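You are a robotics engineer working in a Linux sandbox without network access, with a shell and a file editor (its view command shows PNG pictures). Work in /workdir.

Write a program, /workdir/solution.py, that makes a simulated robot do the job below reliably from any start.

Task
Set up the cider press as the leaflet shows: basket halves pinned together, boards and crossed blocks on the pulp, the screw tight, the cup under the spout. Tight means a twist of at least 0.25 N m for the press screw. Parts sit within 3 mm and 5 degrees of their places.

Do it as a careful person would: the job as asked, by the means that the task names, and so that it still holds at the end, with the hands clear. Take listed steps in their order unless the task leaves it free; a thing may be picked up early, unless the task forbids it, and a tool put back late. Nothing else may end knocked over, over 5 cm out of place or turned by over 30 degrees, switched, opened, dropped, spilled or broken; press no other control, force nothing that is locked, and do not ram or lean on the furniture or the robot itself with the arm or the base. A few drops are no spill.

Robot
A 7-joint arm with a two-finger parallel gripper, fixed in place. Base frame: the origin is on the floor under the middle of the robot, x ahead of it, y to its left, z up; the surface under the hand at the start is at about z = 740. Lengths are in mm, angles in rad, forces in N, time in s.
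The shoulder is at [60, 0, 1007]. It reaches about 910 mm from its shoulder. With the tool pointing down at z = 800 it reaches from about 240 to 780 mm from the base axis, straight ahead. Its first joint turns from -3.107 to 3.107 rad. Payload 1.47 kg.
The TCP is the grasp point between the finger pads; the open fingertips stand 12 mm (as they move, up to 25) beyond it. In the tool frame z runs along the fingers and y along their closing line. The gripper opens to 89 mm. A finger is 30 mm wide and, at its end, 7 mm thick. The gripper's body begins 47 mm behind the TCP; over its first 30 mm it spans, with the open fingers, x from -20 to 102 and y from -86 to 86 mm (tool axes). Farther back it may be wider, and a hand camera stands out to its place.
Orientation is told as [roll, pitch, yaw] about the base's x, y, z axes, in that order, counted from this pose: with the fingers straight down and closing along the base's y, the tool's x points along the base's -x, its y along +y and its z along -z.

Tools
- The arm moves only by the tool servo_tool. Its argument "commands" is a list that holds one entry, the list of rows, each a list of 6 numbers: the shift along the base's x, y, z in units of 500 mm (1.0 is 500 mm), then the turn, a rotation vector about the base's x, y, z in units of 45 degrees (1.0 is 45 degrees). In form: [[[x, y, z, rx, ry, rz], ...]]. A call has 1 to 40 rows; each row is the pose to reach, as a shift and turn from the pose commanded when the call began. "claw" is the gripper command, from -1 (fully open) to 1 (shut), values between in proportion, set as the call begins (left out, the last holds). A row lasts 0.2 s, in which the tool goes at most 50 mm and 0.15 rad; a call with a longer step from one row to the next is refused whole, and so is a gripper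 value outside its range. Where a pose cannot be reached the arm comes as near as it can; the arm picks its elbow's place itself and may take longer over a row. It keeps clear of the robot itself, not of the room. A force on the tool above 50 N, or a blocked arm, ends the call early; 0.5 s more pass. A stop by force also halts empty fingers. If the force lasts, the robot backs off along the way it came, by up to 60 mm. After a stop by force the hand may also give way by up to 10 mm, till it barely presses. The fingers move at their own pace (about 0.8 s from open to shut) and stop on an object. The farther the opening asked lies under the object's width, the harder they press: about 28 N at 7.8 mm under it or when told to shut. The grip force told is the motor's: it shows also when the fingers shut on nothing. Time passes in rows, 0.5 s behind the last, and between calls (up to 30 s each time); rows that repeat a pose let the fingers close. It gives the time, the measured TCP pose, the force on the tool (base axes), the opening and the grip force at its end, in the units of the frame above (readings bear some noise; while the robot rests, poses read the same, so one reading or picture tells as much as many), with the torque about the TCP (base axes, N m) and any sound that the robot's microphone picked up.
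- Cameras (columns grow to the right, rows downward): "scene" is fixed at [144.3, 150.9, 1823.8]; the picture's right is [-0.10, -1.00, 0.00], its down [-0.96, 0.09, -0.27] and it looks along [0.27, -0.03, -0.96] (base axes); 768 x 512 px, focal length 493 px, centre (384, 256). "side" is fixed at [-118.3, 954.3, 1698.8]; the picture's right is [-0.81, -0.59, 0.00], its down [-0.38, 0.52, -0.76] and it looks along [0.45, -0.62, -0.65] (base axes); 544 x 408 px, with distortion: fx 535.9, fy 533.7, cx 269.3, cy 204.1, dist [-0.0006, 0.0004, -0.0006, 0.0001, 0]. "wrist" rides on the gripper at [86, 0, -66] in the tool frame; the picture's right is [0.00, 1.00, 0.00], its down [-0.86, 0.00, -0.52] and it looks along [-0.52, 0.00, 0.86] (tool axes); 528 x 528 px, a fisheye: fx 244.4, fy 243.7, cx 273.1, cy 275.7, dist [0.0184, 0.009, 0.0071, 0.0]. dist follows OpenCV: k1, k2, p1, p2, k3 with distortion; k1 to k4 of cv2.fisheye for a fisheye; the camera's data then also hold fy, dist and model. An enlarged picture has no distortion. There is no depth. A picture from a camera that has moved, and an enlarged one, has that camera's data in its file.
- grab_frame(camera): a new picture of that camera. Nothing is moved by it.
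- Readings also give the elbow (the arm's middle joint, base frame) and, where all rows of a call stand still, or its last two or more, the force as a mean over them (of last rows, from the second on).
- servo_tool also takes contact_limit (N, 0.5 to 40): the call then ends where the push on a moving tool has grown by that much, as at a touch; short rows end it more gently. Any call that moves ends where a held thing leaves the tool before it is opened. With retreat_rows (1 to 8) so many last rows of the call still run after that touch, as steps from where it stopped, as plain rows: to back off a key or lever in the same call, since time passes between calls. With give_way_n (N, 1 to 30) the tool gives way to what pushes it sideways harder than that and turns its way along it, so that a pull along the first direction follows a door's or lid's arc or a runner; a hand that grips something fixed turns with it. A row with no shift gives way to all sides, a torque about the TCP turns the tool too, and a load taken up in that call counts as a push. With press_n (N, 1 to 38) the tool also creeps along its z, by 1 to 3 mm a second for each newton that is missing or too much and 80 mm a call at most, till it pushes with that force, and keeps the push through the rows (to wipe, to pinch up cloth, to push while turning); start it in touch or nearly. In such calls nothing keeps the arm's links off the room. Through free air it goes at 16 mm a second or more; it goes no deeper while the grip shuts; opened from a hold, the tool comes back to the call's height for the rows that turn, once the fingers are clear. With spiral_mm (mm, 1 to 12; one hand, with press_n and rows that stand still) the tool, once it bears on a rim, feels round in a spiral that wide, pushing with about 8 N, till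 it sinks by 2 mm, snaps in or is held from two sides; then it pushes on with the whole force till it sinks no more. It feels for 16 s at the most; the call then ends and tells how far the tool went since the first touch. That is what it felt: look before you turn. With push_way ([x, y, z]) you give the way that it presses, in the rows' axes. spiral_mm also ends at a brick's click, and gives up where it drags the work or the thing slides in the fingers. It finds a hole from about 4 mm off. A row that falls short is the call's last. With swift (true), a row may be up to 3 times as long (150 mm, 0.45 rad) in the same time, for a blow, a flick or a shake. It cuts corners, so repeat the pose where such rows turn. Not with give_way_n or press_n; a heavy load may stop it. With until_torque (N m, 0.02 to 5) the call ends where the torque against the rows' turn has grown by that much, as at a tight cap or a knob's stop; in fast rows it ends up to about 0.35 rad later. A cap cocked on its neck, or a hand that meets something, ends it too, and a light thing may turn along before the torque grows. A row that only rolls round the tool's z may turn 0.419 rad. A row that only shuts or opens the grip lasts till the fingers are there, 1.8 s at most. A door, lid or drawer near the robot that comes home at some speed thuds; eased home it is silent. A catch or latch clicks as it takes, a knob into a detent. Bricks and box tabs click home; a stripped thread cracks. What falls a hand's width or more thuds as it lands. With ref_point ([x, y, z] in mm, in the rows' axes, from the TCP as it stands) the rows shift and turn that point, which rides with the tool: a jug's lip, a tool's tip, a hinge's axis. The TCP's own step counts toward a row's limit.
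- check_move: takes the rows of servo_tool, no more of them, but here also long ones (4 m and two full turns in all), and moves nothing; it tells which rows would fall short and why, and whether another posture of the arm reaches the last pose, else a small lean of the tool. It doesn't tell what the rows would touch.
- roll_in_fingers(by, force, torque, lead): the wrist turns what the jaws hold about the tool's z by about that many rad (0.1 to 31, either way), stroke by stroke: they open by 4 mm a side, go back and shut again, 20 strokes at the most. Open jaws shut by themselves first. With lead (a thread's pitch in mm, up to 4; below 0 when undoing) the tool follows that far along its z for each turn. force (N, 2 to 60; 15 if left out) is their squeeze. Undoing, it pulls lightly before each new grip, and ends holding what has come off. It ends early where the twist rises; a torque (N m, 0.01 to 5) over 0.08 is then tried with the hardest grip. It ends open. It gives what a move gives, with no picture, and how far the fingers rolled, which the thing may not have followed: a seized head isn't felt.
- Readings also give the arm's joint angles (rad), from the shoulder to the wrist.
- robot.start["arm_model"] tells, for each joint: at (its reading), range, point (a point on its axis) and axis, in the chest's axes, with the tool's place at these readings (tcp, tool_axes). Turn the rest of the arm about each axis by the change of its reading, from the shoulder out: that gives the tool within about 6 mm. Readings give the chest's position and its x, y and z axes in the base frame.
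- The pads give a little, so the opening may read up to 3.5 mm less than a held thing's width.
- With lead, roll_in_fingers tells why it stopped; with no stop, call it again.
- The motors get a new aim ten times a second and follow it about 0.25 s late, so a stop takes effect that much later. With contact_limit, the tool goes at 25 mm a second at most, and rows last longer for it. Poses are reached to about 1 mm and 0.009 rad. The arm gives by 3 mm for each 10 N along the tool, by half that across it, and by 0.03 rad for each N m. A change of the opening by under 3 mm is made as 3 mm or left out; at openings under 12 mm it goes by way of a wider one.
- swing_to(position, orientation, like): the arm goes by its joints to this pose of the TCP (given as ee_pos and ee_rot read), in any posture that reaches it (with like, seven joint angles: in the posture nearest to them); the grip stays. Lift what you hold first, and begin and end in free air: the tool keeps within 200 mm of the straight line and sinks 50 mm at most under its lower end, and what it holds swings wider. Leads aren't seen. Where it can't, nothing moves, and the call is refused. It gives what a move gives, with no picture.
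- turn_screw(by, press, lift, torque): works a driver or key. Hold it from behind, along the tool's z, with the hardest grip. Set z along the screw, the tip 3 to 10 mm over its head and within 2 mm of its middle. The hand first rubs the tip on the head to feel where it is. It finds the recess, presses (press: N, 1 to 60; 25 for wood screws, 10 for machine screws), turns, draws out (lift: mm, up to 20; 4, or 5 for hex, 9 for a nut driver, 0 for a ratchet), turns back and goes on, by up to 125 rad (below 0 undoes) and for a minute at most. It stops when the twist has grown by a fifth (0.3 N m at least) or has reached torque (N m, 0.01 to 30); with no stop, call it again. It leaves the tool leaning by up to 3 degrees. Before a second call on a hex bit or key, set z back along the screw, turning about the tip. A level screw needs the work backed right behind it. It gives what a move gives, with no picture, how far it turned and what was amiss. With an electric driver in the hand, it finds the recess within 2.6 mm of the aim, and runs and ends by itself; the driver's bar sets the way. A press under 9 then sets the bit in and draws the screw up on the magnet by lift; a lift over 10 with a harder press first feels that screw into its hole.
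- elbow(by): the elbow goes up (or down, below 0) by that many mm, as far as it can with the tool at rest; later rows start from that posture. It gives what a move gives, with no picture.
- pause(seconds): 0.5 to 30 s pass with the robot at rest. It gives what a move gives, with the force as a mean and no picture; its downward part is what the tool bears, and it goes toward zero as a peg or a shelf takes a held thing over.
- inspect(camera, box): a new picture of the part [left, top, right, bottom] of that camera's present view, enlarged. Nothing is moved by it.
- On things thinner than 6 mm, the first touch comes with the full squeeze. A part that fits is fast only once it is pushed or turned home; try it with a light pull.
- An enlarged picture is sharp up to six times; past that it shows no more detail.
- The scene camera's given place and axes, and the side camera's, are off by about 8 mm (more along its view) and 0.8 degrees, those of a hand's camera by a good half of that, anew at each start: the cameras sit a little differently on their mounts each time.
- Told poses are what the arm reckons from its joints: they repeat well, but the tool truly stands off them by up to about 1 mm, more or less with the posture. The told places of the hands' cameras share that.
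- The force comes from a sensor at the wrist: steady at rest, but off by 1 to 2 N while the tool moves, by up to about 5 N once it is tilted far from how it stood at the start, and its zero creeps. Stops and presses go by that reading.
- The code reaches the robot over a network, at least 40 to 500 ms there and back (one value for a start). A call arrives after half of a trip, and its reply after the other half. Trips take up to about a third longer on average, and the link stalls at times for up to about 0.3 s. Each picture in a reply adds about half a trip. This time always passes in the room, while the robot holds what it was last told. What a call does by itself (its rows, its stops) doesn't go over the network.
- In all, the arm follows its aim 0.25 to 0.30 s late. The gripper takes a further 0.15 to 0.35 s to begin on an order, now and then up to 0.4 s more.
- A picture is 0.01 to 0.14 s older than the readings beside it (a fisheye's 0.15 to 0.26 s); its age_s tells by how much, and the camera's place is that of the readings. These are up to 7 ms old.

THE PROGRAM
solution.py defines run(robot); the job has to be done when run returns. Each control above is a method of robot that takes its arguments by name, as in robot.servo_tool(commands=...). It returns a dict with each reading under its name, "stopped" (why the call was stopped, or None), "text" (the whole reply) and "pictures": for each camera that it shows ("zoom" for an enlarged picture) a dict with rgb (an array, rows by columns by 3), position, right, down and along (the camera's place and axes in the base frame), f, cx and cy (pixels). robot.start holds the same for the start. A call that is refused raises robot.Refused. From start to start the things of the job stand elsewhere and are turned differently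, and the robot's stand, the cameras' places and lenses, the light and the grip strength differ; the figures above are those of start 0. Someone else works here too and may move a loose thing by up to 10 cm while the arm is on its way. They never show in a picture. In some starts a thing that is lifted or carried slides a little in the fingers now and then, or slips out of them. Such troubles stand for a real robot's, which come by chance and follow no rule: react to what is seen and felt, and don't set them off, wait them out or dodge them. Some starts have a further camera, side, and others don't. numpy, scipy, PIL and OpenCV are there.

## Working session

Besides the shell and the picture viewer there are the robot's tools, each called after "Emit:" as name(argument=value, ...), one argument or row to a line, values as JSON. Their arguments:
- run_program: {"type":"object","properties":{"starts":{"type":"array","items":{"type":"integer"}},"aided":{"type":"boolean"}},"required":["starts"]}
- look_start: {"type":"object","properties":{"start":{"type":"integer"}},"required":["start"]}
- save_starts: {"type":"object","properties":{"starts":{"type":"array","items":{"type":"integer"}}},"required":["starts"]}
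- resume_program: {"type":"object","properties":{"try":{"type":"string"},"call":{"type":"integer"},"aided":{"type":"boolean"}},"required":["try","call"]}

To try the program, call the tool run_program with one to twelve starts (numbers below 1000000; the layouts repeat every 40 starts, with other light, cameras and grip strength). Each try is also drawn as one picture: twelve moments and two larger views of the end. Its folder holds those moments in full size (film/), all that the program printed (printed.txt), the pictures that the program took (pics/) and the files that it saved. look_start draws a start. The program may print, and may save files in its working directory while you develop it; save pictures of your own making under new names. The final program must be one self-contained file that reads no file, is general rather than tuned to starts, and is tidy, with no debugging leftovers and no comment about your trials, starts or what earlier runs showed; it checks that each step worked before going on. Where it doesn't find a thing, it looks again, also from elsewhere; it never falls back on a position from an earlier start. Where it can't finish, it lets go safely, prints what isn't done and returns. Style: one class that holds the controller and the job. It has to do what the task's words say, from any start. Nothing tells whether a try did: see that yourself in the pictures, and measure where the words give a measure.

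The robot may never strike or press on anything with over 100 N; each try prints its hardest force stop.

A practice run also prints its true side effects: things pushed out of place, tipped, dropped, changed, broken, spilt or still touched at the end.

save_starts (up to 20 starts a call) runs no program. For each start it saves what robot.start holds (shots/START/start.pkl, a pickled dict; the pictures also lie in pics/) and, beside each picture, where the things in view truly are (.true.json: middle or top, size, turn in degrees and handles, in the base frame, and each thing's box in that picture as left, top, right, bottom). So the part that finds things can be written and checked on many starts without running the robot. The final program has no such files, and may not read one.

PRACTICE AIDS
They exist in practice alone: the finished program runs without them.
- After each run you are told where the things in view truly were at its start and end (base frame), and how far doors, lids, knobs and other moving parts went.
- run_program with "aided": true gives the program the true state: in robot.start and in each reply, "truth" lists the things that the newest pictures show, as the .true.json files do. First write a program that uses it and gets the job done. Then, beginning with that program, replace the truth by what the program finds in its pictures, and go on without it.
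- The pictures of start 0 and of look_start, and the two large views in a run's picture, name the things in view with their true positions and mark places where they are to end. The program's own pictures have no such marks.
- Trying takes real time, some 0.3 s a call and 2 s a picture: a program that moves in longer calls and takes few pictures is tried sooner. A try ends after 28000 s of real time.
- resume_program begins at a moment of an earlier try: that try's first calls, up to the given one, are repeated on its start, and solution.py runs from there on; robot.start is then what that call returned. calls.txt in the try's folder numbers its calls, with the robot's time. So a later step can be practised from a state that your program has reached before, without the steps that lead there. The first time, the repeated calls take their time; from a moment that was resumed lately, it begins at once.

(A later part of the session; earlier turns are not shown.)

```bash
cd /workdir; sed -n 1,480p src/5_job.py
```

```text
# ---------------------------------------------------------------- the robot and the job

class CiderPress:
    def __init__(self, robot):
        self.robot, start = robot, robot.start
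        model, chest = start["arm_model"], np.array(start["chest position"])
        self.model = Record(
            at=np.array(model["at"]), limits=np.array(model["range"]), points=model["point"] + chest,
            axes=unit(np.array(model["axis"])),
            tool=pose_of(Rotation.from_matrix(np.transpose(model["tool_axes"])).as_matrix(), model["tcp"] + chest))
        self.base = self.model.points[0]
        self.open_air = np.array([440, 150, BENCH_Z])
        self.tool = np.eye(4)
        self.held = None
        self.note(start)
        self.opening = self.gap
        self.lens = view_of(start["pictures"]["wrist"])
        self.correction = np.eye(4)
        self.stand = None
        self.things = []
        self.earlier = {}
        self.last_seen = None
        self.work_area = None
        self.border = None
        self.in_the_way = []
        self.nearer = None
        self.failed_grips = []
        self.moves = 0
        self.steps = leaflet_steps()
        self.tight = False
        self.furniture = [obstacle(box(-2000, 2000, -2000, 2000, -50, 0, step=2000), shift(z=BENCH_Z)),
                          obstacle(drum(49, 0, 310), shift(*self.base[:2], BENCH_Z))]

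    # ------------------------------------------------------------ the arm's geometry

    def forward(self, joints):
        """Tool poses for rows of joint angles, with a point on each joint's axis and that axis."""
        chain, points, axes = np.tile(np.eye(4), (len(joints), 1, 1)), [], []
        for angles, point, axis in zip((joints - self.model.at).T, self.model.points, self.model.axes):
            points.append(chain[:, :3] @ [*point, 1])
            axes.append(chain[:, :3, :3] @ axis)
            link = np.tile(np.eye(4), (len(joints), 1, 1))
            link[:, :3, :3] = Rotation.from_rotvec(angles[:, None] * axis).as_matrix()
            link[:, :3, 3] = point - link[:, :3, :3] @ point
            chain = chain @ link
        return chain @ self.model.tool, np.stack(points, axis=1), np.stack(axes, axis=1)

    def inverse(self, tools):
        """Joint angles with the elbow up for each tool pose, and how awkward they are (inf: out of reach)."""
        tools = np.array(tools)
        wrist = tools[:, :3, 3] - 200 * tools[:, :3, 2] - self.base
        bearing = np.arctan2(wrist[:, 1], wrist[:, 0])
        yaw = np.arctan2(-tools[:, 1, 0] - tools[:, 0, 1], tools[:, 1, 1] - tools[:, 0, 0])
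        joints = np.outer(bearing, [1, 0, 0, 0, 0, 0, 1]) + [0, 0.2, 0, 1.9, 0, 1.05, pi]
        joints[:, 6] -= yaw
        low, high = self.model.limits.T + [[0.1], [-0.1]]
        low[2:], high[2:] = [0, 0.62, -2.4, 0.1, -9], [0, 3.1, 2.4, 2.9, 19]
        for _ in range(22):
            reached, points, axes = self.forward(joints)
            angles = Rotation.from_matrix(tools[:, :3, :3] @ reached[:, :3, :3].transpose(0, 2, 1)).as_rotvec()
            miss = np.c_[tools[:, :3, 3] - reached[:, :3, 3], 300 * angles]
            slopes = np.dstack([np.cross(axes, reached[:, None, :3, 3] - points), 300 * axes])
            slopes[:, 2] = 0
            step = np.linalg.solve(slopes @ slopes.transpose(0, 2, 1) + 30 * np.eye(7), slopes @ miss[..., None])
            joints = np.clip(joints + step[..., 0] / np.maximum(1, np.abs(step).max(axis=1) / 0.5), low, high)
        joints[:, 6] = (joints[:, 6] + pi) % (2 * pi) - pi
        roll = np.abs(joints[:, 6])
        strain = (2 * ramp(roll, 2.2, 2.85) ** 2 + ramp(joints[:, 3], 1.0, 0.6) ** 2
                  + ramp(joints[:, 3], 2.8, 3.1) ** 2 + ramp(joints[:, 5], 0.6, 0.1) ** 2
                  + ramp(np.abs(joints[:, 4]), 0.8, 2.0) ** 2)
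        return joints, np.where((norm(miss, axis=1) < 0.5) & (roll < 2.85), strain, np.inf)

    def bearing(self, point):
        return np.arctan2(*(point - self.base)[1::-1])

    def within_reach(self, tool):
        """The nearest pose that the arm reaches easily, going from that one toward the middle of its range."""
        outward = (tool[:3, 3] - self.base) * [1, 1, 0]
        way = (400 - norm(outward)) * unit(outward)
        tools = [shift(*share * way) @ tool for share in np.linspace(0, 1, 12)]
        joints, _ = self.inverse(tools)
        misses = norm(self.forward(joints)[0] - tools, axis=(1, 2))
        return tools[np.argmax((misses < 0.5) & (joints[:, 3] > 0.78) & (joints[:, 3] < 2.85))]

    def obstacles(self, without=None):
        things = [self.stand, *self.things] if self.stand else []
        return self.furniture + [obstacle(SHAPES[t.kind], t.pose) for t in things
                                 if t is not without and t is not self.held]

    def room(self, joints, gap, obstacles, load=()):
        """How far hand, arm and load stay from each obstacle (columns) in each posture (rows), up to 40 mm."""
        tools, axles, _ = self.forward(joints)
        hand = hand_shape(round(gap))
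        carried = np.vstack([hand.points, np.reshape(load, (-1, 3)), [[0, 0, -190], [0, 0, -250]]])
        forearm = axles[:, 3:4] + np.linspace(0, 1, 6)[:, None] * (axles[:, 4:5] - axles[:, 3:4])
        points = np.hstack([carried @ tools[:, :3, :3].transpose(0, 2, 1) + tools[:, None, :3, 3], forearm])
        margins = np.r_[hand.margins, np.zeros(len(load)), 55, 60, np.full(6, 75)]
        room = np.full((len(joints), len(obstacles)), 40.0)
        points = points.astype(np.float32)
        squares = (points ** 2).sum(axis=2)
        for column, body in enumerate(obstacles):
            distances = squares - points @ np.float32(2 * body.middle) + np.float32(body.middle @ body.middle)
            rows, near = np.nonzero(distances < np.float32(body.radius + margins + 40) ** 2)
            for first in range(0, len(rows), 20000):
                r, n = rows[first:first + 20000], near[first:first + 20000]
                np.minimum.at(room[:, column], r, depth_outside(points[r, n], body.solids) - margins[n])
        return room

    # ------------------------------------------------------------ moving

    def note(self, reply):
        """Takes in the readings of a reply. They are noisy, so a tool pose that agrees with them is kept."""
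        self.joints, self.gap = np.array(reply["joint angles"]), reply["finger_gap"]
        self.force = np.array(reply["ft_force"])
        read = pose_of(Rotation.from_euler("xyz", reply["ee_rot"]).as_matrix(), reply["ee_pos"]) @ TOOL_DOWN
        way, angle = apart(read, self.tool)
        if reply["stopped"] or way > 1.5 or angle > 0.008:
            self.tool = read
        if self.held:
            self.held.pose = self.tool @ self.held.in_hand
        return reply

    def follow(self, poses, **options):
        """Runs the tool through the poses, one a row. Tells whether it got through without a stop."""
        for first in range(0, len(poses), 40):
            chunk = poses[first:first + 40]
            rows = [[*(p[:3, 3] - self.tool[:3, 3]) / 500, *untwist(p @ inv(self.tool))[3:] / (pi / 4)] for p in chunk]
            self.tool = chunk[-1]
            reply = self.note(self.robot.servo_tool(commands=[np.round(rows, 6).tolist()], **options))
            if reply["stopped"] or apart(self.tool, chunk[-1])[0] > 4: dbg("   stop", str(reply["stopped"])[:50], "of", len(rows), six(inv(chunk[-1]) @ self.tool), self.force)  #D
            if self.held and (self.gap < self.held.grip_gap - 4 or "left the tool" in str(reply["stopped"])):
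                lost, self.held = self.held, None
                self.forget([lost])
                self.last_seen = None
                raise Setback(f"the {lost.kind} has slipped out")
            if reply["stopped"]:
                return False
        return apart(self.tool, poses[-1])[0] < 8

    def line(self, goal, step=20.0, **options):
        return self.follow(paced([self.tool, goal], step) + [goal], **options)

    def set_opening(self, opening):
        if abs(opening - self.opening) > 1:
            self.opening = opening
            self.follow([self.tool] * 4, claw=float(np.clip(1 - (opening + 0.4) / 44.6, -1, 1)))

    def stops_above(self, tool, height, inward):
        """The poses by which the tool rises straight to that height, and then moves that far in from the walls."""
        stops = [tool]
        if tool[2, 3] < height:
            top = self.within_reach(shift(z=height - tool[2, 3]) @ tool)
            stops += [between(tool, top, share) for share in (0.25, 0.5, 0.75, 1)]
        if inward:
            way = (self.open_air - stops[-1][:3, 3]) * [1, 1, 0]
            stops.append(self.within_reach(shift(*unit(way) * min(inward, norm(way))) @ stops[-1]))
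        return stops

    def route(self, goal):
        """Tool poses of a way to the goal, by the joints and over whatever lies between."""
        load = apply(self.held.in_hand, outline_of(SHAPES[self.held.kind], 1e4 * X)[::3, :3]) if self.held else ()
        obstacles, routes = self.obstacles(), []
        heights = BENCH_Z + np.array([0, 170, 230, 290, 350, 410, 470])[int(norm((goal - self.tool)[:2, 3]) > 110):]
        for height, inward in sorted(product(heights, (0, 120, 300)), key=lambda way: way[0] + 0.9 * way[1]):
            out, back = (self.stops_above(tool, height, inward) for tool in (self.tool, goal))
            joints, _ = self.inverse(out + back[::-1])
            joints[:len(out), 6] = np.unwrap([self.joints[6], *joints[:len(out), 6]])[1:]
            joints[len(out):, 6] = np.unwrap(joints[:len(out) - 1:-1, 6])[::-1]
            if np.abs(joints[1:, 6]).max() > 3.05:
                continue
            path = np.vstack([np.linspace(a, b, int(norm((b - a) * [30, 25, 0, 20, 12, 12, 6])) + 1, endpoint=False)
                              for a, b in zip(joints, joints[1:])] + [joints[-1]])
            tools = self.forward(path)[0]
            room = self.room(path, self.gap, obstacles, load)
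            wanted = np.minimum(*[room[k] + 0.15 * norm(tools[:, :3, 3] - tools[k, :3, 3], axis=1)[:, None]
                                  for k in (0, -1)])
            spare = (room - np.minimum(wanted, 28)).min()
            if room.min() >= min(3, room[0].min() - 1, room[-1].min() - 1):
                routes.append((spare - 0.01 * (height + inward), [self.tool, *tools[1:-1], goal], room.min(axis=1)))
                if spare > -4:
                    break
        if not routes:
            raise Setback("no free way for the arm")
        if spare < -4 or inward: dbg("   route", height, inward, round(max(r[0] for r in routes)), len(path))  #D
        return max(routes, key=lambda route: route[0])[1:]

    def travel(self, goal):
        tools, room = self.route(goal)
        airy = np.flatnonzero(room[1:-1] > 39) + 1
        legs = [tools]
        if abs(self.joints[2]) > 0.3 and len(airy) and not self.held:
            legs = [tools[:airy[0] + 1], tools[airy[0]:]]
        for leg in legs:
            if leg is not legs[0]:
                self.swing(leg[0])
            if not self.follow(paced(leg, 35 if self.held else 48) + leg[-1:]):
                raise Setback("the arm was stopped on its way")
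        if abs(self.joints[2]) > 0.6: dbg("   joints", self.joints - self.inverse([goal])[0][0])  #D

    def swing(self, goal):
        """Brings the elbow back up, which drifts aside in the course of the rows."""
        angles = Rotation.from_matrix((goal @ TOOL_DOWN)[:3, :3]).as_euler("xyz")
        try:
            self.note(self.robot.swing_to(position=goal[:3, 3].tolist(), orientation=angles.tolist(),
                                          like=self.inverse([goal])[0][0].tolist()))
        except self.robot.Refused:
            dbg("   swing refused")  #D
            pass

    # ------------------------------------------------------------ looking

    def frame_around(self, points):
        """The part of the hand camera's picture that holds the points."""
        self.lens.pose = self.tool @ CAMERA_MOUNT @ self.correction
        pixels = project(self.lens, points)
        return np.clip([pixels.min(axis=0) - 14, pixels.max(axis=0) + 14], 95, 445).astype(int)

    def picture(self, corners=None):
        """A view from the hand camera, enlarged to the corners where they are given."""
        if corners is None:
            view = view_of(self.robot.grab_frame(camera="wrist")["pictures"]["wrist"], self.correction)
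            self.lens.grey = view.grey
        else:
            reply = self.robot.inspect(camera="wrist", box=np.ravel(corners).tolist())
            view = view_of(reply["pictures"]["zoom"], self.correction)
            view.grey = self.lens.grey
        self.tool = view.told @ inv(CAMERA_MOUNT)
        hand = hand_shape(round(self.gap))
        view.hand = [planes @ inv(self.tool) for planes in hand.solids]
        view.hand_corners = [apply(self.tool, corners) for corners in hand.boxes]
        keep(self, view)  #D
        return view

    def look_at(self, points):
        """A view from the hand camera, enlarged around the points."""
        corners = self.frame_around(points)
        return self.picture(corners if np.diff(corners, axis=0).min() > 25 else None)

    def look(self, *things):
        return self.look_at(np.vstack([extent(thing) for thing in things]))

    def close_ups(self, view, thing):
        """The enlarged tiles of the view just taken that show the thing."""
        first, last = np.searchsorted(TILE_EDGES[1:-1], self.frame_around(extent(thing)) + [[10], [-10]])
        cells = list(product(*map(range, first, last + 1)))
        for cell in cells:
            if cell not in view.tiles:
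                view.tiles[cell] = self.picture([TILE_EDGES[list(cell)] - 2, TILE_EDGES[np.add(cell, 1)] + 2])
        return [view.tiles[cell] for cell in cells]

    def vantage(self, point, yaw, slant, distance):
        """A tool pose whose camera looks at the point; yaw counts from the point's bearing, slant from the plumb.

        Where the hand has no room there, it is moved toward the open air over the bench.
        """
        camera = shift(*point) @ turn((self.bearing(point) + yaw) * Z) @ turn(-slant * Y) @ TOOL_DOWN @ turn(pi / 2 * Z)
        wanted = camera @ shift(z=-distance) @ inv(CAMERA_MOUNT)
        for share in np.linspace(0, 1, 11):
            tool = self.within_reach(shift(*share * (self.open_air + 430 * Z - wanted[:3, 3])) @ wanted)
            if self.room(self.inverse([tool])[0], 88, self.obstacles()).min() > 25:
                break
        return tool

    def solids(self, near, without=()):
        """The solids of the things around a pose, which may hide what stands there."""
        return [planes @ inv(t.pose) for t in [self.stand, *self.things]
                if not among(t, without) and apart(t.pose, near)[0] < 330 for planes in SHAPES[t.kind].solids]

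    def best_fit(self, form, starts, views, **options):
        return max((fit(form, pose, views, **options) for pose in starts), key=lambda found: found.quality,
                   default=Record(quality=0.0))

    def find_stand(self, views):
        middle = self.base + [390, 150, 0]
        found = max((self.best_fit(SHAPES["stand"], sightings(SHAPES["stand"], view, middle, 600, cell=5, count=3),
                                   [view], reach=10) for view in views), key=lambda found: found.quality)
        dbg("stand", found.quality)  #D
        if found.quality > 0.35:
            self.stand = Record(kind="stand", pose=found.pose)
        return found.quality > 0.35

    def calibrate(self, views):
        """Finds how the camera truly sits on the hand, from views of the stand."""
        form, play = SHAPES["stand"], np.r_[ON_SURFACE, 6, 6, 6, 0.02, 0.02, 0.02]
        singles = [fit(form, self.stand.pose, [view], reach=10) for view in views]
        scans = [scan(v, visible_edges(v, form, s.pose, []), s.pose, 1.5) for v, s in zip(views, singles)]
        start, drift = self.stand.pose, np.r_[np.zeros(6), untwist(self.correction)]
        frame = shift(*start[:3, 3])
        for width in (None, None, 3.0, 2.0, 1.5, 1.0, 1.0):
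            rows, offsets, weights = [], [], []
            for view, single, scanned in zip(views, singles, scans):
                if width:
                    scanned = scan(view, visible_edges(view, form, self.stand.pose, []), self.stand.pose, width)
                    offset, weight = nearest_edges(scanned)
                else:
                    seen = apply(view.pose @ inv(view.told @ self.correction), scanned.points)
                    modelled = apply(self.stand.pose @ inv(single.pose), scanned.points)
                    offset, weight = ((seen - modelled) * scanned.normals).sum(axis=1), np.ones(len(seen))
                rows.append(np.c_[leverage(scanned, frame), -leverage(scanned, view.pose)])
                offsets.append(offset)
                weights.append(weight)
            drift += solve(np.vstack(rows), np.hstack(offsets), np.hstack(weights), play, drift, (width or 15) / 3)
            self.stand.pose = frame @ twist(drift[:6]) @ inv(frame) @ start
            for view in views:
                view.pose = view.told @ twist(drift[6:])
        self.correction = twist(drift[6:])
        shares = [np.mean(np.abs(offset) < 0.6) for offset in offsets]
        dbg("calibration", drift[6:9], drift[9:] * 1000, np.array(shares), np.array([s.quality for s in singles]))  #D
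        return min(shares) > 0.5

    def find_furniture(self, view):
        """Finds the bench, and with it the wall at its end, and the leaflets that stand on it."""
        middle, spout = self.stand.pose[:3, 3], self.stand.pose[:3, 0]
        self.ahead = ahead = spout * np.sign(spout @ (middle - self.base))
        self.open_air = middle - 100 * ahead
        del self.furniture[2:]
        yaw = np.arctan2(ahead[1], ahead[0])
        form, corner = SHAPES["bench"], middle - 300 * ahead - 450 * np.cross(Z, ahead)
        bench = self.best_fit(form, sightings(form, view, corner, 250, (yaw - 0.3, yaw + 0.3), 5), [view], reach=8)
        if bench.quality > 0.25:
            self.furniture.append(obstacle(box(-200, 900, -300, -12, 0, 1200, step=300), bench.pose))
        form = SHAPES["leaflet"]
        starts = sightings(form, view, middle + 170 * ahead, 260, (yaw - 0.4, yaw + 0.4), 5)
        leaflet = self.best_fit(form, [p for p in starts if (p[:3, 3] - middle) @ ahead > 60], [view], reach=8)
        if leaflet.quality > 0.3:
            self.furniture += [obstacle(form, leaflet.pose @ shift(y=y)) for y in (0, 440)]
        dbg("bench", bench.quality, untwist(bench.pose), "leaflet", leaflet.quality, untwist(inv(bench.pose) @ leaflet.pose))  #D

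    def vacant(self, kind, pose):
        """Whether a thing can stand there without running into another."""
        others = self.solids(pose, [t for t in self.things if t.kind == "rack" and kind in ("pin", "screw")])
        points = apply(pose, 0.9 * points_of(SHAPES[kind]) + 0.1 * MIDDLES[kind])
        return not others or np.mean(depth_outside(points, others) < -1) < 0.08

    def candidates(self, kind, view, middle):
        """Poses about the middle where a thing of that kind may be."""
        racks = [t.pose @ spin for t in self.things if t.kind == "rack" for spin in spins(2)]
        placed = [self.stand.pose @ spot.pose for spot in self.spots(kind) if spot.tries and not spot.thing]
        if kind == "pin":
            return placed + [rack @ shift(x, 0, 40) for rack in racks for x in (-65, -10)]
        rest = LYING_SCREW if kind == "screw" else np.eye(4)
        yaws = (0, 2 * pi if kind == "screw" else 0.01 if kind in ROUND else 2 * pi / SYMMETRY[kind])
        poses = sightings(moved(rest, SHAPES[kind]), view, middle, 330, yaws, 3, 6 + PARTS[kind])
        poses = [pose @ rest for pose in poses if self.vacant(kind, pose @ rest)]
        return placed + poses + [rack @ shift(60) for rack in racks if kind == "screw"]

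    def refit(self, kind, pose, views, reach=6.0, without=(), rise=0.02):
        """Fits a thing that rests on something, whose height is known to within the rise."""
        others = self.solids(pose, without)
        if kind == "screw" and abs(pose[2, 2]) < 0.6:
            return fit(SHAPES[kind], pose, views, others, np.array([20, 0.5, 20, 0.3, 0.01, 0.2]), reach,
                       pose @ shift(z=110) @ turn((np.arctan2(*pose[2, 1::-1]) - pi / 2) * Z))
        tip = 5e-5 if pose[2, 2] > 0.999 else 0.05 * rise
        play = np.array([30, 30, rise, tip, tip, 5e-5 if kind in ROUND and abs(pose[2, 2]) > 0.99 else 0.5])
        return fit(SHAPES[kind], pose, views, others, play, reach)

    def missing(self):
        return [kind for kind, count in PARTS.items() if sum(t.kind == kind for t in self.things) < count]

    def in_sight(self, thing, view):
        """Whether most of a thing shows in the part of the view that can be enlarged."""
        points = extent(thing)
        pixels = project(view, points)
        shown = ((pixels > TILE_EDGES[0]) & (pixels < TILE_EDGES[-1])).all(axis=1)
        shown &= ~hidden(points + Z, view.pose[:3, 3], view.hand + self.solids(thing.pose, [thing]))
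        return shown.mean() > 0.6

    def check_loose(self, view, middle, radius):
        """Forgets the loose things about the middle that are not where they were. Tells whether all are."""
        loose = [t for t in self.loose() if norm((t.pose[:3, 3] - middle)[:2]) < radius and self.in_sight(t, view)]
        gone = []
        for thing in loose:
            found = self.refit(thing.kind, thing.pose, [view], 5, [thing])
            if found.quality < 0.6 or displacement(thing, found.pose) > 3:
                found = self.refit(thing.kind, thing.pose, self.close_ups(view, thing), 8, [thing], 1)
                dbg("   doubt", thing.kind, round(found.edges, 2), round(found.colour, 2), found.count, six(inv(thing.pose) @ found.pose), err(thing))  #D
                if found.edges < 0.38 or found.quality < 0.48 and displacement(thing, found.pose) > 3:
                    gone.append(thing)
                else:
                    thing.pose = shift(z=(thing.pose - found.pose)[2, 3] * upright(thing.pose)) @ found.pose
        self.forget(gone)
        return not gone

    def forget(self, things):
        self.things = [t for t in self.things if not among(t, things)]
        for thing in things:
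            self.last_seen = thing.pose[:3, 3]
        for spot in self.spots():
            if among(spot.thing, things):
                spot.thing = None

    def spots(self, kind=None):
        return [spot for name, spots in self.steps for spot in spots if kind in (None, name)]

    def placed(self):
        return [spot.thing for spot in self.spots() if spot.thing]

    def loose(self, kind=None):
        """The things that are neither at a place on the press nor in the hand."""
        return [t for t in self.things if kind in (None, t.kind) and not among(t, [self.held, *self.placed()])]

    def spot_missing(self, view, point):
        """Looks in the view just taken for the missing things; each has to pass in the enlarged tiles."""
        for kind in self.missing():
            turns = [turn(k * pi / 9 * Z) for k in range(3 if kind == "screw" else 1)]
            rough = [self.refit(kind, pose, [view], 7) for pose in self.candidates(kind, view, point)]
            for guess in sorted(rough, key=lambda guess: -guess.quality * (0.4 + 0.6 * guess.alone)):
                thing = Record(kind=kind, pose=guess.pose)
                if kind not in self.missing() or guess.quality < 0.25 or not self.in_sight(thing, view):
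                    continue
                found = max((self.refit(kind, guess.pose @ spin, self.close_ups(view, thing), 5) for spin in turns),
                            key=lambda found: found.quality)
                thing.pose = found.pose
                cand(thing, guess, found)  #D
                if found.quality > 0.62 and self.vacant(kind, found.pose):
                    self.things.append(thing)

    def search(self, point, yaw):
        """Looks down at that part of the bench for things that have gone and for missing ones that stand upright."""
        self.travel(self.vantage(point, yaw, 0, 450))
        view = self.picture()
        self.check_loose(view, point, 330)
        self.spot_missing(view, point)
        return view

    def lookouts(self):
        """Points on the bench to look down at, each with the turn of the hand to do it in."""
        middle, left = self.stand.pose[:3, 3], np.cross(Z, self.ahead)
        return [(middle + x * self.ahead + y * left, yaw) for x, y, yaw in (
            (-70, 200, -pi / 2), (-70, -200, pi / 2), (-200, 0, pi / 2), (-150, 330, -pi / 2), (-150, -330, pi / 2),
            (80, 250, pi), (80, -250, pi), (-100, 150, pi / 2), (-100, -150, -pi / 2))]

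    def remember(self, name, view):
        """Keeps a view, to tell later what has changed."""
        self.earlier[name] = Record(tool=view.told @ inv(CAMERA_MOUNT), edges=edge_map(view),
                                    poses=[thing.pose for thing in self.things])

    def identify(self, kind, views, point):
        """The best fit for a thing of that kind that lies in any way on something at the point."""
        form, others, starts = SHAPES[kind], self.solids(shift(*point)), []
        bare = shape(form.edges, form.solids, form.shafts, form.skin[form.skin[:, 3] != NOT_WOOD], form.corners)
        for up in directions(kind):
            rest = shift(z=point[2] - BENCH_Z) @ resting(kind, up)
            starts += [pose @ rest for pose in sightings(moved(rest, bare), views[0], point, 45, cell=3, count=2)]
        fits = [fit(form, pose, views, others, ANYHOW, 9) for pose in starts]
        for count, reach in ((12, 9), (6, 6), (6, 3), (0, 0)):
            fits.sort(key=lambda found: (0.25 - found.quality) * np.sqrt(found.count))
            starts = [found.pose for found in fits[:count]]
            starts += [pose @ change for pose in starts[:2] for change in LOOKALIKES.get(kind, [])]
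            fits += [fit(form, pose, views, others, ANYHOW, reach) for pose in starts]
        return next((found for found in fits if found.count > 60 and self.vacant(kind, found.pose)), Record(quality=0))

    def examine(self, points):
        """Looks from several sides for missing things that may lie anyhow, on something at one of the points."""
        middle, views = max(points, key=lambda point: point[2]) + 15 * Z, []
        around = np.vstack([point + list(product((-85, 85), (-85, 85), (0, 40))) for point in points])
        for yaw, slant in ((pi / 2, 0), (1.0, 0.6), (-1.0, 0.6), (pi, 0.6), (2.1, 0.5), (-2.1, 0.5)):
            tool = self.vantage(middle, yaw, slant, 320)
            blocked = hidden(middle[None], (tool @ CAMERA_MOUNT)[:3, 3], self.solids(shift(*middle)))[0]
            if not views or len(views) < 4 and not blocked:
                self.travel(tool)
                views.append(self.look_at(around))
        for kind, point in product(self.missing(), points):
            if kind in self.missing():
                found = self.identify(kind, views, point)
                dbg("   identify", kind, len(views), np.rint(point - BENCH_Z * Z), found.quality, *([found.count, six(found.pose), err(Record(kind=kind, pose=found.pose))] if found.quality else []))  #D
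                if found.quality > 0.55:
                    self.things.append(Record(kind=kind, pose=settled(kind, found.pose)))

    def perches(self, ground, eye):
        """The points on the line from a point of the bench to the eye at which a thing could lie."""
        line = [ground + (eye - ground) * (BENCH_Z + z - ground[2]) / (eye - ground)[2] for z in (6, 30, 88, 165, 192, 215)]
        solids = self.solids(shift(*ground))
        return [point for point in line if point is line[0] or solids and depth_outside(point[None], solids)[0] < 25]

    def seek_change(self, earlier, seen):
        """Goes back to where an earlier view was taken, and examines what is new there and not among the seen points."""
        self.travel(earlier.tool)
        view = self.picture()
```

```bash
cd /workdir; sed -n 481,1070p src/5_job.py
```

```text
        self.check_loose(view, view.pose[:3, 3], 330)
        shifted = [t for t in self.things if min(displacement(t, pose) for pose in [np.eye(4), *earlier.poses]) > 2]
        for ground in novelties(view, earlier.edges, [extent(thing) for thing in shifted])[:4]:
            if self.missing() and all(norm(ground - point) > 40 for point in seen) and norm(ground - self.base) < 930:
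                seen.append(ground)
                self.examine(self.perches(ground, view.pose[:3, 3]))

    def find_missing(self, near):
        """Looks for the missing things: near that point, where something has changed, and over the whole bench."""
        if near is not None and self.missing():
            ground = np.r_[near[:2], BENCH_Z]
            self.search(ground, np.copysign(pi / 2, (self.stand.pose[:3, 3] - near) @ np.cross(Z, self.ahead)))
            if self.missing():
                self.examine(self.perches(ground, ground + Z))
        seen = []
        for earlier in self.earlier.values():
            if self.missing():
                self.seek_change(earlier, seen)
        for lookout in self.lookouts():
            if self.missing():
                self.search(*lookout)
        dbg("missing", self.missing())  #D

    def survey(self):
        """Finds the stand, the camera's true place, the furniture and all parts."""
        if not self.find_stand([view_of(p) for name, p in self.robot.start["pictures"].items() if name != "side"]):
            for bearing in (0.0, 0.8, -0.5, 1.4):
                self.travel(self.vantage(apply(turn(bearing * Z), [500, 0, BENCH_Z]), pi / 2, 0, 480))
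                if self.find_stand([self.picture()]):
                    break
            else:
                raise Setback("the press stand was not found")
        for _ in range(3):
            self.travel(self.vantage(self.stand.pose[:3, 3], pi / 2, 0, 470))
            wide = self.picture()
            self.find_stand([wide])
            self.find_furniture(wide)
            close = [self.look(self.stand)]
            for yaw, slant, distance in ((1.0, 0.6, 300), (pi, 0.6, 300), (-1.0, 0.6, 300), (-pi / 2, 0, 330)):
                self.travel(self.vantage(apply(self.stand.pose, [0, 0, 100]), yaw, slant, distance))
                close.append(self.look(self.stand))
            if self.calibrate(close):
                break
        wide.pose = wide.told @ self.correction
        self.find_furniture(wide)
        self.remember("press", wide)
        for number, lookout in enumerate(self.lookouts()):
            if number < 2 or self.missing():
                self.remember(number, self.search(*lookout))
        dbg("missing", self.missing())  #D
        self.mark_work_area()
        self.plan_ahead()

    def mark_work_area(self):
        """The part of the bench that the press's things span, and the border beyond which other things lie."""
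        points = np.vstack([apply(t.pose, SHAPES[t.kind].edges[::5, :3]) for t in [self.stand, *self.things]
                            if t.kind != "screw"])
        self.work_area = solid(points[:, :2], 0, 2000).solids[0]
        left = np.cross(Z, self.ahead)
        self.border = np.r_[left, -10 - (points @ left).max()]

    def fit_stand(self, view):
        found = fit(SHAPES["stand"], self.stand.pose, [view], self.solids(self.stand.pose, [self.stand]), reach=5)
        dbg("   press", round(found.quality, 2), found.count, six(inv(self.stand.pose) @ found.pose))  #D
        return found

    def check_stand(self, view):
        """Where the view shows the stand, which has to be where it was thought to be."""
        found = self.fit_stand(view)
        if found.count > 120 and (found.quality < 0.4 or displacement(self.stand, found.pose) > 5):
            raise Setback("the press is not where it was")
        return found.pose

    def follow_stand(self, wide):
        """Finds the stand again where it has been pushed, and moves what is on it along."""
        found = self.fit_stand(wide)
        if found.quality < 0.4 or displacement(self.stand, found.pose) > 4 or not self.placed():
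            starts = sightings(SHAPES["stand"], wide, self.stand.pose[:3, 3], 150, cell=4, count=2)
            found = self.best_fit(SHAPES["stand"], [self.stand.pose, *starts], [wide], reach=8)
            found = fit(SHAPES["stand"], found.pose, [self.look(Record(kind="stand", pose=found.pose))])
            if found.quality > 0.35 and displacement(self.stand, found.pose) > 3 * bool(self.placed()):
                change = found.pose @ inv(self.stand.pose)
                for thing in [self.stand, *self.placed()]:
                    thing.pose = change @ thing.pose

    def review(self):
        """Looks down on the press, and measures against the stand where each part on it lies."""
        self.set_opening(88)
        self.travel(self.vantage(self.stand.pose[:3, 3] - 20 * self.ahead, pi, 0, 450))
        wide = self.picture()
        self.follow_stand(wide)
        view = self.look(self.stand, *self.placed())
        view.pose = self.stand.pose @ inv(self.check_stand(view)) @ view.pose
        for step, (kind, spots) in enumerate(self.steps):
            for thing in [spot.thing for spot in spots if spot.thing]:
                found = self.refit(kind, thing.pose, [view], 4, [thing])
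                if step >= self.begun() or found.quality < .5 or displacement(thing, found.pose) > 1.5: dbg("   review", kind, round(found.quality, 2), found.count, six(inv(thing.pose) @ found.pose), err(Record(kind=kind, pose=found.pose)))  #D
                if found.quality > 0.45 and found.count > 40:
                    thing.pose = found.pose
                elif found.count > 40 and step >= self.begun() and kind != "screw":
                    self.forget([thing])
                    raise Setback(f"the {kind} is not in its place")
        if not self.missing():
            self.remember("press", wide)

    def track(self, thing, view, reach=6.0, rise=0.02):
        """Fits a resting thing anew. Tells how far it lies from where it was thought to be."""
        found = self.refit(thing.kind, thing.pose, [view], reach, [thing], rise)
        dbg("   track", thing.kind, round(found.edges, 2), round(found.colour, 2), found.count, six(inv(thing.pose) @ found.pose))  #D
        if found.quality < 0.4:
            self.forget([thing])
            raise Setback(f"the {thing.kind} is not where it was")
        change, thing.pose = displacement(thing, found.pose), found.pose
        return change

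    def fit_in_hand(self, view, pose):
        """Fits the held thing, which may have slid down between the pads or swung about their middle."""
        closing = self.tool[:3, 1]
        across = unit(np.cross(closing, Z))
        frame = pose_of(np.c_[across, closing, np.cross(across, closing)], apply(self.tool, [0, 0, fingertip(self.gap) - 7]))
        play = IN_FINGERS * [1, 1, 1, 3, 1, 2] if self.held.kind == "basket half" else IN_FINGERS
        return fit(SHAPES[self.held.kind], pose, [view], (), play, 6, frame)

    def track_held(self):
        """Follows the held thing where it has slid in the fingers."""
        thing = self.held
        view = self.look(thing)
        thing.pose = self.tool @ thing.in_hand
        found = self.fit_in_hand(view, thing.pose)
        dbg("   held", round(found.edges, 2), round(found.colour, 2), found.count, six(inv(self.tool) @ found.pose @ thing.bias @ inv(thing.in_hand)), self.gap, hand_err(self, found.pose @ thing.bias))  #D
        if found.quality > 0.35 and displacement(thing, found.pose @ thing.bias) > 1:
            thing.pose = found.pose @ thing.bias
            thing.in_hand = inv(self.tool) @ thing.pose

    # ------------------------------------------------------------ taking and placing

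    def grip_costs(self, grips, paths, gaps, obstacles, limit):
        """What each grip costs on its path of tool poses: inf out of reach or without room.

        Room is checked in the order of the cost so far, and only up to the limit's number of good grips.
        """
        joints, strain = self.inverse(np.reshape(paths, (-1, 4, 4)))
        joints, strain = joints.reshape(len(paths), -1, 7), strain.reshape(len(paths), -1).max(axis=1) + grips
        body = np.array(paths) @ HAND_BODY.T
        strain += 4 * ((self.border @ body > 0) & (body[..., 2, :] < BENCH_Z + 80)).any(axis=(1, 2))
        costs = np.full(len(paths), np.inf)
        for k in np.argsort(strain)[:np.isfinite(strain).sum()]:
            room = self.room(joints[k], gaps[k], obstacles).min(axis=0)
            if room.min() > 0.3:
                costs[k] = strain[k] + np.sum(2 * ramp(room, 3.5, 0) + 0.3 * ramp(room, 25, 5))
                if np.isfinite(costs).sum() >= limit:
                    break
        return costs

    def way_out(self, thing):
        """The offsets by which a thing is lifted."""
        local = apply(inv(self.stand.pose), thing.pose[:3, 3])
        if thing.kind == "cup" and upright(thing.pose) and norm(local - [135, 0, 16]) < 25:
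            return min(self.ways_in("cup"), key=lambda ways: ways[0] @ self.ahead)[::-1]
        return np.array([Z * (60 if upright(thing.pose) and thing.kind in ("pin", "screw") else 35)])

    def ways_in(self, kind, spot=None):
        """The ways by which a thing can come to the spot, each as offsets from it."""
        ways = np.array([WAY_IN[kind]] + CUP_FROM_THE_SIDE * (kind == "cup"))
        ways = ways @ (self.stand.pose @ spot.pose if kind == "board" else self.stand.pose)[:3, :3].T
        for half in self.spots("basket half"):
            if kind == "board" and half.thing and half.pose[0, 0] * spot.pose[0, 0] > 0:
                ways[:, :-1, :2] += (half.thing.pose - self.stand.pose)[:2, 3]  # past the rim, where that stands
        return ways

    def take_costs(self, thing, grips, obstacles, limit=np.inf):
        """What each grip costs for taking the thing; one that has failed before costs more."""
        tools = [thing.pose @ grip.tool for grip in grips]
        paths = [[tool, tool @ shift(z=-35), tool @ shift(z=-70), shift(*self.way_out(thing)[-1]) @ tool]
                 for tool in tools]
        costs = [grip.cost + flat_view(tool)
                 + sum(kind == thing.kind and norm(failed - grip.tool) < 3 for kind, failed in self.failed_grips)
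                 for grip, tool in zip(grips, tools)]
        return self.grip_costs(costs, paths, [g.opening for g in grips], obstacles, limit)

    def best_put(self, thing, grips, costs, targets, ways, spot=None):
        """Of the grips at these costs and the target poses, the best pair for setting the thing down."""
        targets = np.array(targets)
        tools = targets @ np.array([grip.tool for grip in grips])[:, None]
        costs = costs[:, None] + 3 * np.arccos(np.clip(targets[:, 2, 2], -1, 1)) * (thing.kind != "screw")
        costs[(tools[..., 2, :3] @ HAND_OUTLINE.T).min(axis=2) + tools[..., 2, 3] < BENCH_Z] = np.inf
        costs += flat_view(tools) * toppled(thing)
        pairs = np.transpose(np.unravel_index(np.argsort(costs, axis=None), costs.shape))
        pairs = pairs[:np.isfinite(costs).sum()]
        if not len(pairs):
            return Record(cost=np.inf)
        hands = [[grips[k].opening, *np.rint(50 * tools[k, n].ravel())] for k, n in pairs]
        pairs = pairs[np.sort(np.unique(hands, axis=0, return_index=True)[1])[:2400]]
        paths = [[shift(*way) @ tools[k, n] for way in [0 * Z, 45 * Z, *ways[:2]]] for k, n in pairs]
        if spot and thing.kind == "pin":
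            for path, (k, n) in zip(paths, pairs):
                path += [targets[n] @ shift(z=z) @ turn(-prong_side(grips[k]) * PIN_LEAN * X) @ grips[k].tool
                         for z in (25, 40)]
        totals = self.grip_costs(costs[tuple(pairs.T)], paths, [grips[k].opening - 3 for k, _ in pairs],
                                 self.obstacles(thing), 25)
        k, n = pairs[np.argmin(totals)]
        return Record(cost=totals.min(), thing=thing, grip=grips[k], target=targets[n], ways=ways, spot=spot)

    def plans(self, thing, spots, obstacles=None):
        """For each spot on the press, the best way to bring the thing there in one grip."""
        grips = grips_of(thing)
        costs = self.take_costs(thing, grips, obstacles or self.obstacles())
        plans = []
        for spot in spots:
            targets = [self.stand.pose @ spot.pose @ spin for spin in spins(SYMMETRY[thing.kind])]
            options = (self.best_put(thing, grips, costs, targets, ways, spot) for ways in self.ways_in(thing.kind, spot))
            plans.append(next((plan for plan in options if np.isfinite(plan.cost)), Record(cost=np.inf)))
        return plans

    def place_for(self, thing, spot):
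        """The pose at the spot that is the nearest for the thing."""
        target = self.stand.pose @ spot.pose
        if thing.kind in ROUND + ("screw",):
            return target @ turn(untwist(inv(target) @ thing.pose)[5] * Z)
        return min((target @ spin for spin in spins(SYMMETRY[thing.kind])), key=lambda pose: displacement(thing, pose))

    def nudge(self, spot):
        """A plan that lifts the thing at the spot a little and sets it right."""
        thing, grips = spot.thing, grips_of(spot.thing)
        costs = self.take_costs(thing, grips, self.obstacles())
        return self.best_put(thing, grips, costs, [self.place_for(thing, spot)], np.array([4 * Z]), spot)

    def built_up(self, kind):
        """The obstacles that the press will be when a thing of that kind has its turn."""
        last = max(k for k, step in enumerate(self.steps) if step[0] == kind)
        return [obstacle(SHAPES[name], self.stand.pose @ spot.pose) for name, spots in self.steps[:last] for spot in spots]

    def stopover(self, thing):
        """A plan that sets the thing down on a free part of the bench, from where one grip gets it to a spot."""
        grips, others, rests = grips_of(thing), self.obstacles(thing), ways_to_rest(thing)
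        costs = self.take_costs(thing, grips, self.obstacles())
        if np.isinf(costs.min()) and not toppled(thing):
            grips = grips_of(thing, anyhow=True)
            costs = self.take_costs(thing, grips, self.obstacles())
        points = apply(rests[0], SHAPES[thing.kind].edges[:, :3])
        middle = (points.min(axis=0) + points.max(axis=0)) / 2 * [1, 1, 0]
        later = others + self.built_up(thing.kind) + ([obstacle(SHAPES["stand"], self.nearer.pose)] if self.nearer else [])
        spots = [spot for spot in self.spots(thing.kind) if not spot.thing][-2:]
        grid = np.array([[x, y, BENCH_Z + 10] for x in range(-300, 800, 20) for y in range(-600, 900, 20)])
        grid = grid[depth_outside(grid, [self.work_area]) < -20]
        space = depth_outside(grid, [s for body in later[1:] for s in body.solids]) - norm((points - middle)[:, :2], axis=1).max()
        merit = np.minimum(space, 60) - 0.2 * np.abs(norm((grid - self.base)[:, :2], axis=1) - 450)
        merit += 0.3 * np.minimum(norm(grid - self.stand.pose[:3, 3], axis=1), 300)
< truncated lines 249-306 >
...r t in self.things if t.kind in dict(self.steps[2:]) and self.walled_in(t)]
        if norm(inward) > UPRIGHT_REACH:
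            self.nearer = Record(kind="stand", pose=shift(*46 * unit(inward)) @ self.stand.pose)
            self.in_the_way += [t for t in self.things if t.kind not in ("rack", "pin") and clearance(t, self.nearer) < 14]

    def draw_stand_in(self):
        """Draws the stand a little nearer by the rim of its tray, so that an upright hand can reach the screw."""
        way, self.nearer = shift(*(self.nearer.pose - self.stand.pose)[:3, 3]), None
        toward = np.arctan2(*(way[:3, 3] @ self.stand.pose[:3, :3])[1::-1])
        grips = [self.stand.pose @ turn(a * Z) @ shift(100.3, 0, 91) @ turn(0.3 * Y) @ grip.tool
                 for a in toward + radians([0, -20, 20, -35, 35]) for grip in pinches(0 * Z, pi / 2, 4, -3, [0], plays=[10])]
        costs = self.grip_costs(np.arange(len(grips)) / 4, [[shift(z=40) @ grip, grip] for grip in grips],
                                [16] * len(grips), self.obstacles(), len(grips))
        dbg("   pull", costs)  #D
        if np.isinf(costs.min()):
            return
        grip = grips[np.argmin(costs)]
        self.set_opening(16)
        self.travel(shift(z=40) @ grip)
        self.check_stand(self.picture())
        if self.line(grip, 8, contact_limit=6):
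            self.set_opening(-1)
            self.line(way @ grip, 4, contact_limit=40)
            dbg("   drawn", self.force, self.gap)  #D
            self.stand.pose = shift(*(self.tool - grip)[:2, 3]) @ self.stand.pose
            self.set_opening(16)
        self.line(shift(z=40) @ self.tool, 10)
        self.review()

    def take(self, plan):
        thing, grip = plan.thing, plan.grip
        nudging = plan.nudging = plan.spot and plan.spot.thing is thing
        self.set_opening(grip.opening)
        above, was = thing.pose @ grip.tool @ shift(z=-70), thing.pose
        if not nudging:
            self.travel(self.within_reach(shift(z=max(0, BENCH_Z + 165 - above[2, 3])) @ above))
            if not self.check_loose(self.picture(), was[:3, 3], 220) or displacement(thing, was) > 8:
                raise Setback(f"something has been moved near the {thing.kind}")
        self.travel(thing.pose @ grip.tool @ shift(z=-70))
        for back in (35, 0):
            if self.track(thing, self.look(thing), 5) > 8:
                raise Setback(f"the {thing.kind} has been moved")
            if not self.line(thing.pose @ grip.tool @ shift(z=-back), 8, contact_limit=6):
                raise Setback(f"the fingers met something on their way to the {thing.kind}")
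        if nudging:
            self.track(thing, self.look(thing), 3)
            plan.target = thing.pose @ inv(was) @ plan.target
        self.set_opening(-1)
        if abs(self.gap - grip.width + 1.5) > 4.5:
            raise Setback(f"the fingers missed the {thing.kind}")
        view = self.look(thing)
        self.track(thing, view, 6, 1.0 if toppled(thing) else 0.02)
        ways = plan.ways if nudging else self.way_out(thing)
        thing.way_back = Record(thing=thing, grip=grip, target=thing.pose, ways=ways[::-1], spot=None)
        self.held, thing.grip_gap, thing.in_hand = thing, self.gap, inv(self.tool) @ thing.pose
        thing.bias = inv(self.fit_in_hand(view, thing.pose).pose) @ thing.pose
        dbg("   bias", self.gap, six(thing.in_hand @ thing.bias @ inv(thing.in_hand)), err(thing), hand_err(self, thing.pose, True))  #D
        if nudging:
            plan.spot.thing = None
        if not self.carry([shift(*way) @ thing.pose for way in ways], 10, 15):
            raise Setback(f"the {thing.kind} did not come up")

    def carry(self, poses, step, limit):
        """Takes the held thing through these poses, as far as it gets without a touch."""
        tools = [self.tool, *[pose @ inv(self.held.in_hand) for pose in poses]]
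        return self.follow(paced(tools, step) + tools[-1:], contact_limit=limit)

    def lower(self, plan, attempt):
        """Brings the held thing in along its way and down onto its place."""
        aside = (self.stand.pose @ plan.spot.pose)[:3, :3] @ SEARCH[attempt] if plan.spot else 0
        poses = [shift(*way + aside) @ plan.target for way in [*plan.ways, -0.8 * Z]]
        second = min(1, len(plan.ways) - 1)
        self.carry(poses[second:second + 1], 8, 5)
        self.track_held()
        self.carry(poses[second:], 2, 3.5)

    def insert_pin(self, plan, attempt):
        """Leans the pin, so that the prong under the camera goes in first and draws its eye to the right distance.

        Once it is down, the pin is moved to its very place within the play of the eyes.
        """
        target, near, pin = plan.target, prong_side(plan.grip), plan.thing
        self.carry([shift(z=max(0, 36 + (target - pin.pose)[2, 3])) @ pin.pose, target @ shift(0, -26 * near, 40)], 8, 5)
        self.track_held()
        view = self.look_at(apply(target, list(product((-22, 22), (-34, 34), (-31, 22)))))
        eyes = []
        for half in (spot.thing for spot in self.spots("basket half")):
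            eye = min(EYES, key=lambda eye: norm(apply(half.pose, eye) - target[:3, 3]))
            found = fit(SHAPES[half.kind], half.pose, [view], self.solids(half.pose, [half]), AT_JOINT, 3,
                        shift(*apply(half.pose, eye)))
            dbg("   half", round(found.edges, 2), round(found.colour, 2), found.count, apply(found.pose, eye) - apply(half.pose, eye))  #D
            eyes.append(apply(inv(target) @ (found.pose if found.quality > 0.4 else half.pose), eye))
        back, front = sorted(eyes, key=lambda eye: eye[1])
        plan.target = target @ shift(*(back + front)[:2] / 2) @ turn(np.arctan2(*(front - back)[:2] * [-1, 1]) * Z)
        half_span = norm(front - back) / 2
        dbg("   eyes", back, front)  #D
        target = plan.target @ shift(*SEARCH[attempt] * 0.8)

        def prong(side, height, lean):
            return target @ shift(0, side * half_span, height) @ turn(-near * lean * X) @ shift(0, -side * 12, 24)

        if self.carry([prong(near, 12, PIN_LEAN), prong(near, 6, PIN_LEAN)], 8, 4) and \
                self.carry([prong(near, -2, PIN_LEAN), prong(-near, 24 * np.sin(PIN_LEAN) - 2, PIN_LEAN),
                            prong(-near, -2, 0), prong(-near, -5, 0)], 1.5, 4):
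            self.carry([prong(-near, -25.5, 0) @ shift(y=near * np.clip(half_span - 12, -0.5, 0.5))], 3, 6)
        if (pin.pose - target)[2, 3] < 2:
            plan.target = self.place_for(pin, plan.spot)
            self.carry([shift(z=(pin.pose - plan.target)[2, 3] + 0.8) @ plan.target], 1, 6)

    def put(self, plan):
        """Sets the held thing down at its target, and lets go once it is down."""
        thing, start = plan.thing, shift(*plan.ways[0]) @ plan.target
        if displacement(thing, start) > 20:
            self.travel(start @ inv(thing.in_hand))
            self.track_held()
            if plan.spot:
                self.check_stand(self.picture())
        inserting = plan.spot and thing.kind == "pin" and not plan.nudging
        for attempt in range(len(SEARCH) if plan.spot else 2):
            (self.insert_pin if inserting else self.lower)(plan, attempt)
            self.track_held()
            short = (thing.pose - plan.target)[2, 3]
            dbg("   short", round(short, 1), self.force, err(thing))  #D
            if short < (4.5 if thing.kind == "screw" else 3) and displacement(thing, plan.target) < 9:
                break
        else:
            raise Setback(f"the {thing.kind} did not go down into its place")
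        self.release(plan.grip.opening - 3)
        thing.pose = pose_of(plan.target[:3, :3], [*thing.pose[:2, 3], plan.target[2, 3]])
        if plan.spot:
            plan.spot.thing = thing
            plan.spot.tries += 1
        self.line(shift(z=45) @ self.tool if plan.spot else self.tool @ shift(z=-60), 10)

    def release(self, opening):
        self.held = None
        self.set_opening(opening)

    def carry_out(self, plan):
        dbg("grip", plan.thing.kind, six(plan.grip.tool @ TOOL_DOWN), plan.grip.opening, plan.cost, "to", six(plan.spot.pose if plan.spot else plan.target), "NUDGE %.1f" % displacement(plan.thing, plan.target) if len(plan.ways) == 1 and plan.thing.kind != "pin" else "")  #D
        self.moves += 1
        if self.moves > 60:
            raise Setback("the parts have been moved too often")
        self.failed_grips.append((plan.thing.kind, plan.grip.tool))
        self.take(plan)
        self.put(plan)
        self.failed_grips.pop()
        if plan.spot:
            self.review()
        else:
            self.track(plan.thing, self.look(plan.thing))

    def tip_height(self, screw):
        """Measures how high the tip of the screw stands on the press."""
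        self.track_turned(screw, self.look(screw))
        return (screw.pose - self.stand.pose)[2, 3]

    def track_turned(self, screw, view):
        """Fits the screw on the axis of the press, whatever its height and its turn."""
        starts = [self.stand.pose @ shift(z=z) @ turn(k * pi / 12 * Z) for z in (149, 155, 162) for k in range(4)]
        found = self.best_fit(SHAPES["screw"], starts, [view], others=self.solids(screw.pose, [screw]),
                              play=np.array([0.5, 0.5, 5, 5e-5, 5e-5, 0.3]), reach=3)
        dbg("   screw", found.quality, six(inv(self.stand.pose) @ found.pose), err(Record(kind="screw", pose=found.pose)))  #D
        if found.quality < 0.45:
            raise Setback("the screw does not stand in the nut")
        screw.pose = found.pose

    def tighten(self, screw):
        """Turns the screw down by its knob until it is tight."""
        axis = self.stand.pose[:3, 3]
        grip = shift(*axis + (106 + fingertip(54)) * Z) @ turn((self.bearing(axis) + pi) * Z) @ TOOL_DOWN
        above = self.within_reach(shift(z=195) @ grip)
        self.set_opening(74)
        self.travel(above)
        if not self.line(shift(z=self.tip_height(screw)) @ grip, 8, contact_limit=5):
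            raise Setback("the fingers met something on their way to the knob")
        for _ in range(4):
            reply = self.note(self.robot.roll_in_fingers(by=31, force=20, torque=0.5, lead=3))
            dbg("   roll", reply["stopped"], reply["fingers rolled"], reply["ee_pos"])  #D
            self.opening = self.gap
            if reply["stopped"]:
                break
        self.set_opening(74)
        self.line(pose_of(grip[:3, :3], self.tool[:3, 3]), contact_limit=10)
        self.line(above, 10)
        self.tight = "torque" in str(reply["stopped"]) and self.tip_height(screw) < TIGHT_TIP + 4
        if not self.tight:
            raise Setback("the screw did not come tight")
        self.review()

    def let_go(self):
        """Lowers the held thing until it touches, and opens the hand."""
        thing = self.held
        self.carry([shift(z=BENCH_Z - 2 - extent(thing)[:, 2].min()) @ thing.pose], 5, 4)
        self.release(self.gap + 10)
        self.forget([thing])

    def back_off(self):
        """Frees the hand after a setback: puts what it holds back where it was taken, and draws back."""
        if self.held:
            try:
                self.carry([shift(z=20) @ self.held.pose], 8, 10)
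                self.put(self.held.way_back)
                return
            except Setback:
                if self.held:
                    self.let_go()
        self.set_opening(min(88, max(self.opening, self.gap + 8 * (self.opening < 0))))
        self.line(self.tool @ shift(z=-35), 8, contact_limit=10)

    def begun(self):
        """The number of the last step that has been begun."""
        return max([k for k, (_, spots) in enumerate(self.steps) if any(spot.thing for spot in spots)], default=0)

    def next_step(self):
        """Does the next thing that the leaflet asks for. Tells whether there was any."""
        checkpoint(self)  #D
        while self.in_the_way:
            thing = self.in_the_way.pop()
            if among(thing, self.things) and np.isfinite((plan := self.stopover(thing)).cost):
                self.carry_out(plan)
        if self.nearer:
            self.draw_stand_in()
        for step, (kind, spots) in enumerate(self.steps):
            for spot, thing in product(spots, self.loose(kind)):
                if not spot.thing and displacement(thing, self.place_for(thing, spot)) < 12 and \
                        apart(thing.pose, self.place_for(thing, spot))[1] < 0.2 and thing.pose[2, 2] > 0.997:
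                    spot.thing = thing
            for spot in spots:
                if (spot.thing and step >= self.begun() and kind != "screw" and spot.tries < 4
                        and displacement(spot.thing, self.place_for(spot.thing, spot)) > TOLERANCE + 0.6 * (kind == "pin")
                        and np.isfinite((plan := self.nudge(spot)).cost)):
                    self.carry_out(plan)
                    return True
            if free := [spot for spot in spots if not spot.thing]:
                self.carry_out(self.choose(kind, free))
                return True
            if kind == "screw" and not self.tight:
                self.tighten(spots[0].thing)
                return True
        return False

    def recover(self, again):
        """Gets the hand free and finds out anew where everything is; after another setback, in another order."""
        self.back_off()
        if self.work_area is not None:
            self.set_opening(88)
            self.find_missing(None if again else self.last_seen)
            self.review()

    def undone(self):
        """What the leaflet still asks for."""
        names = [kind for kind, spots in self.steps for spot in spots if not spot.thing]
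        return names + ["tightening the screw"] * (not self.tight)

    def run(self):
        setbacks, trouble = Counter(), None
        while setbacks[len(self.undone())] < 6:
            try:
                if trouble:
                    self.recover(setbacks[len(self.undone())] % 2 == 0)
                if self.work_area is None:
                    self.survey()
                while self.next_step():
                    pass
                print("The cider press is set up.")
                return
            except (Setback, self.robot.Refused) as setback:
                dbg("SETBACK", setback)  #D
                trouble = setback
                setbacks[len(self.undone())] += 2 if "not found" in str(trouble) else 1
        self.give_up(trouble)

    def give_up(self, trouble):
        for step in (self.back_off, lambda: self.travel(self.vantage(self.open_air, pi, 0, 480))):
            try:
                step()
            except (Setback, self.robot.Refused):
                pass
        print(f"Stopped, because {trouble}. Not done: {', '.join(self.undone())}.")


def run(robot):
    debug_run(robot); return  #D
    CiderPress(robot).run()
```

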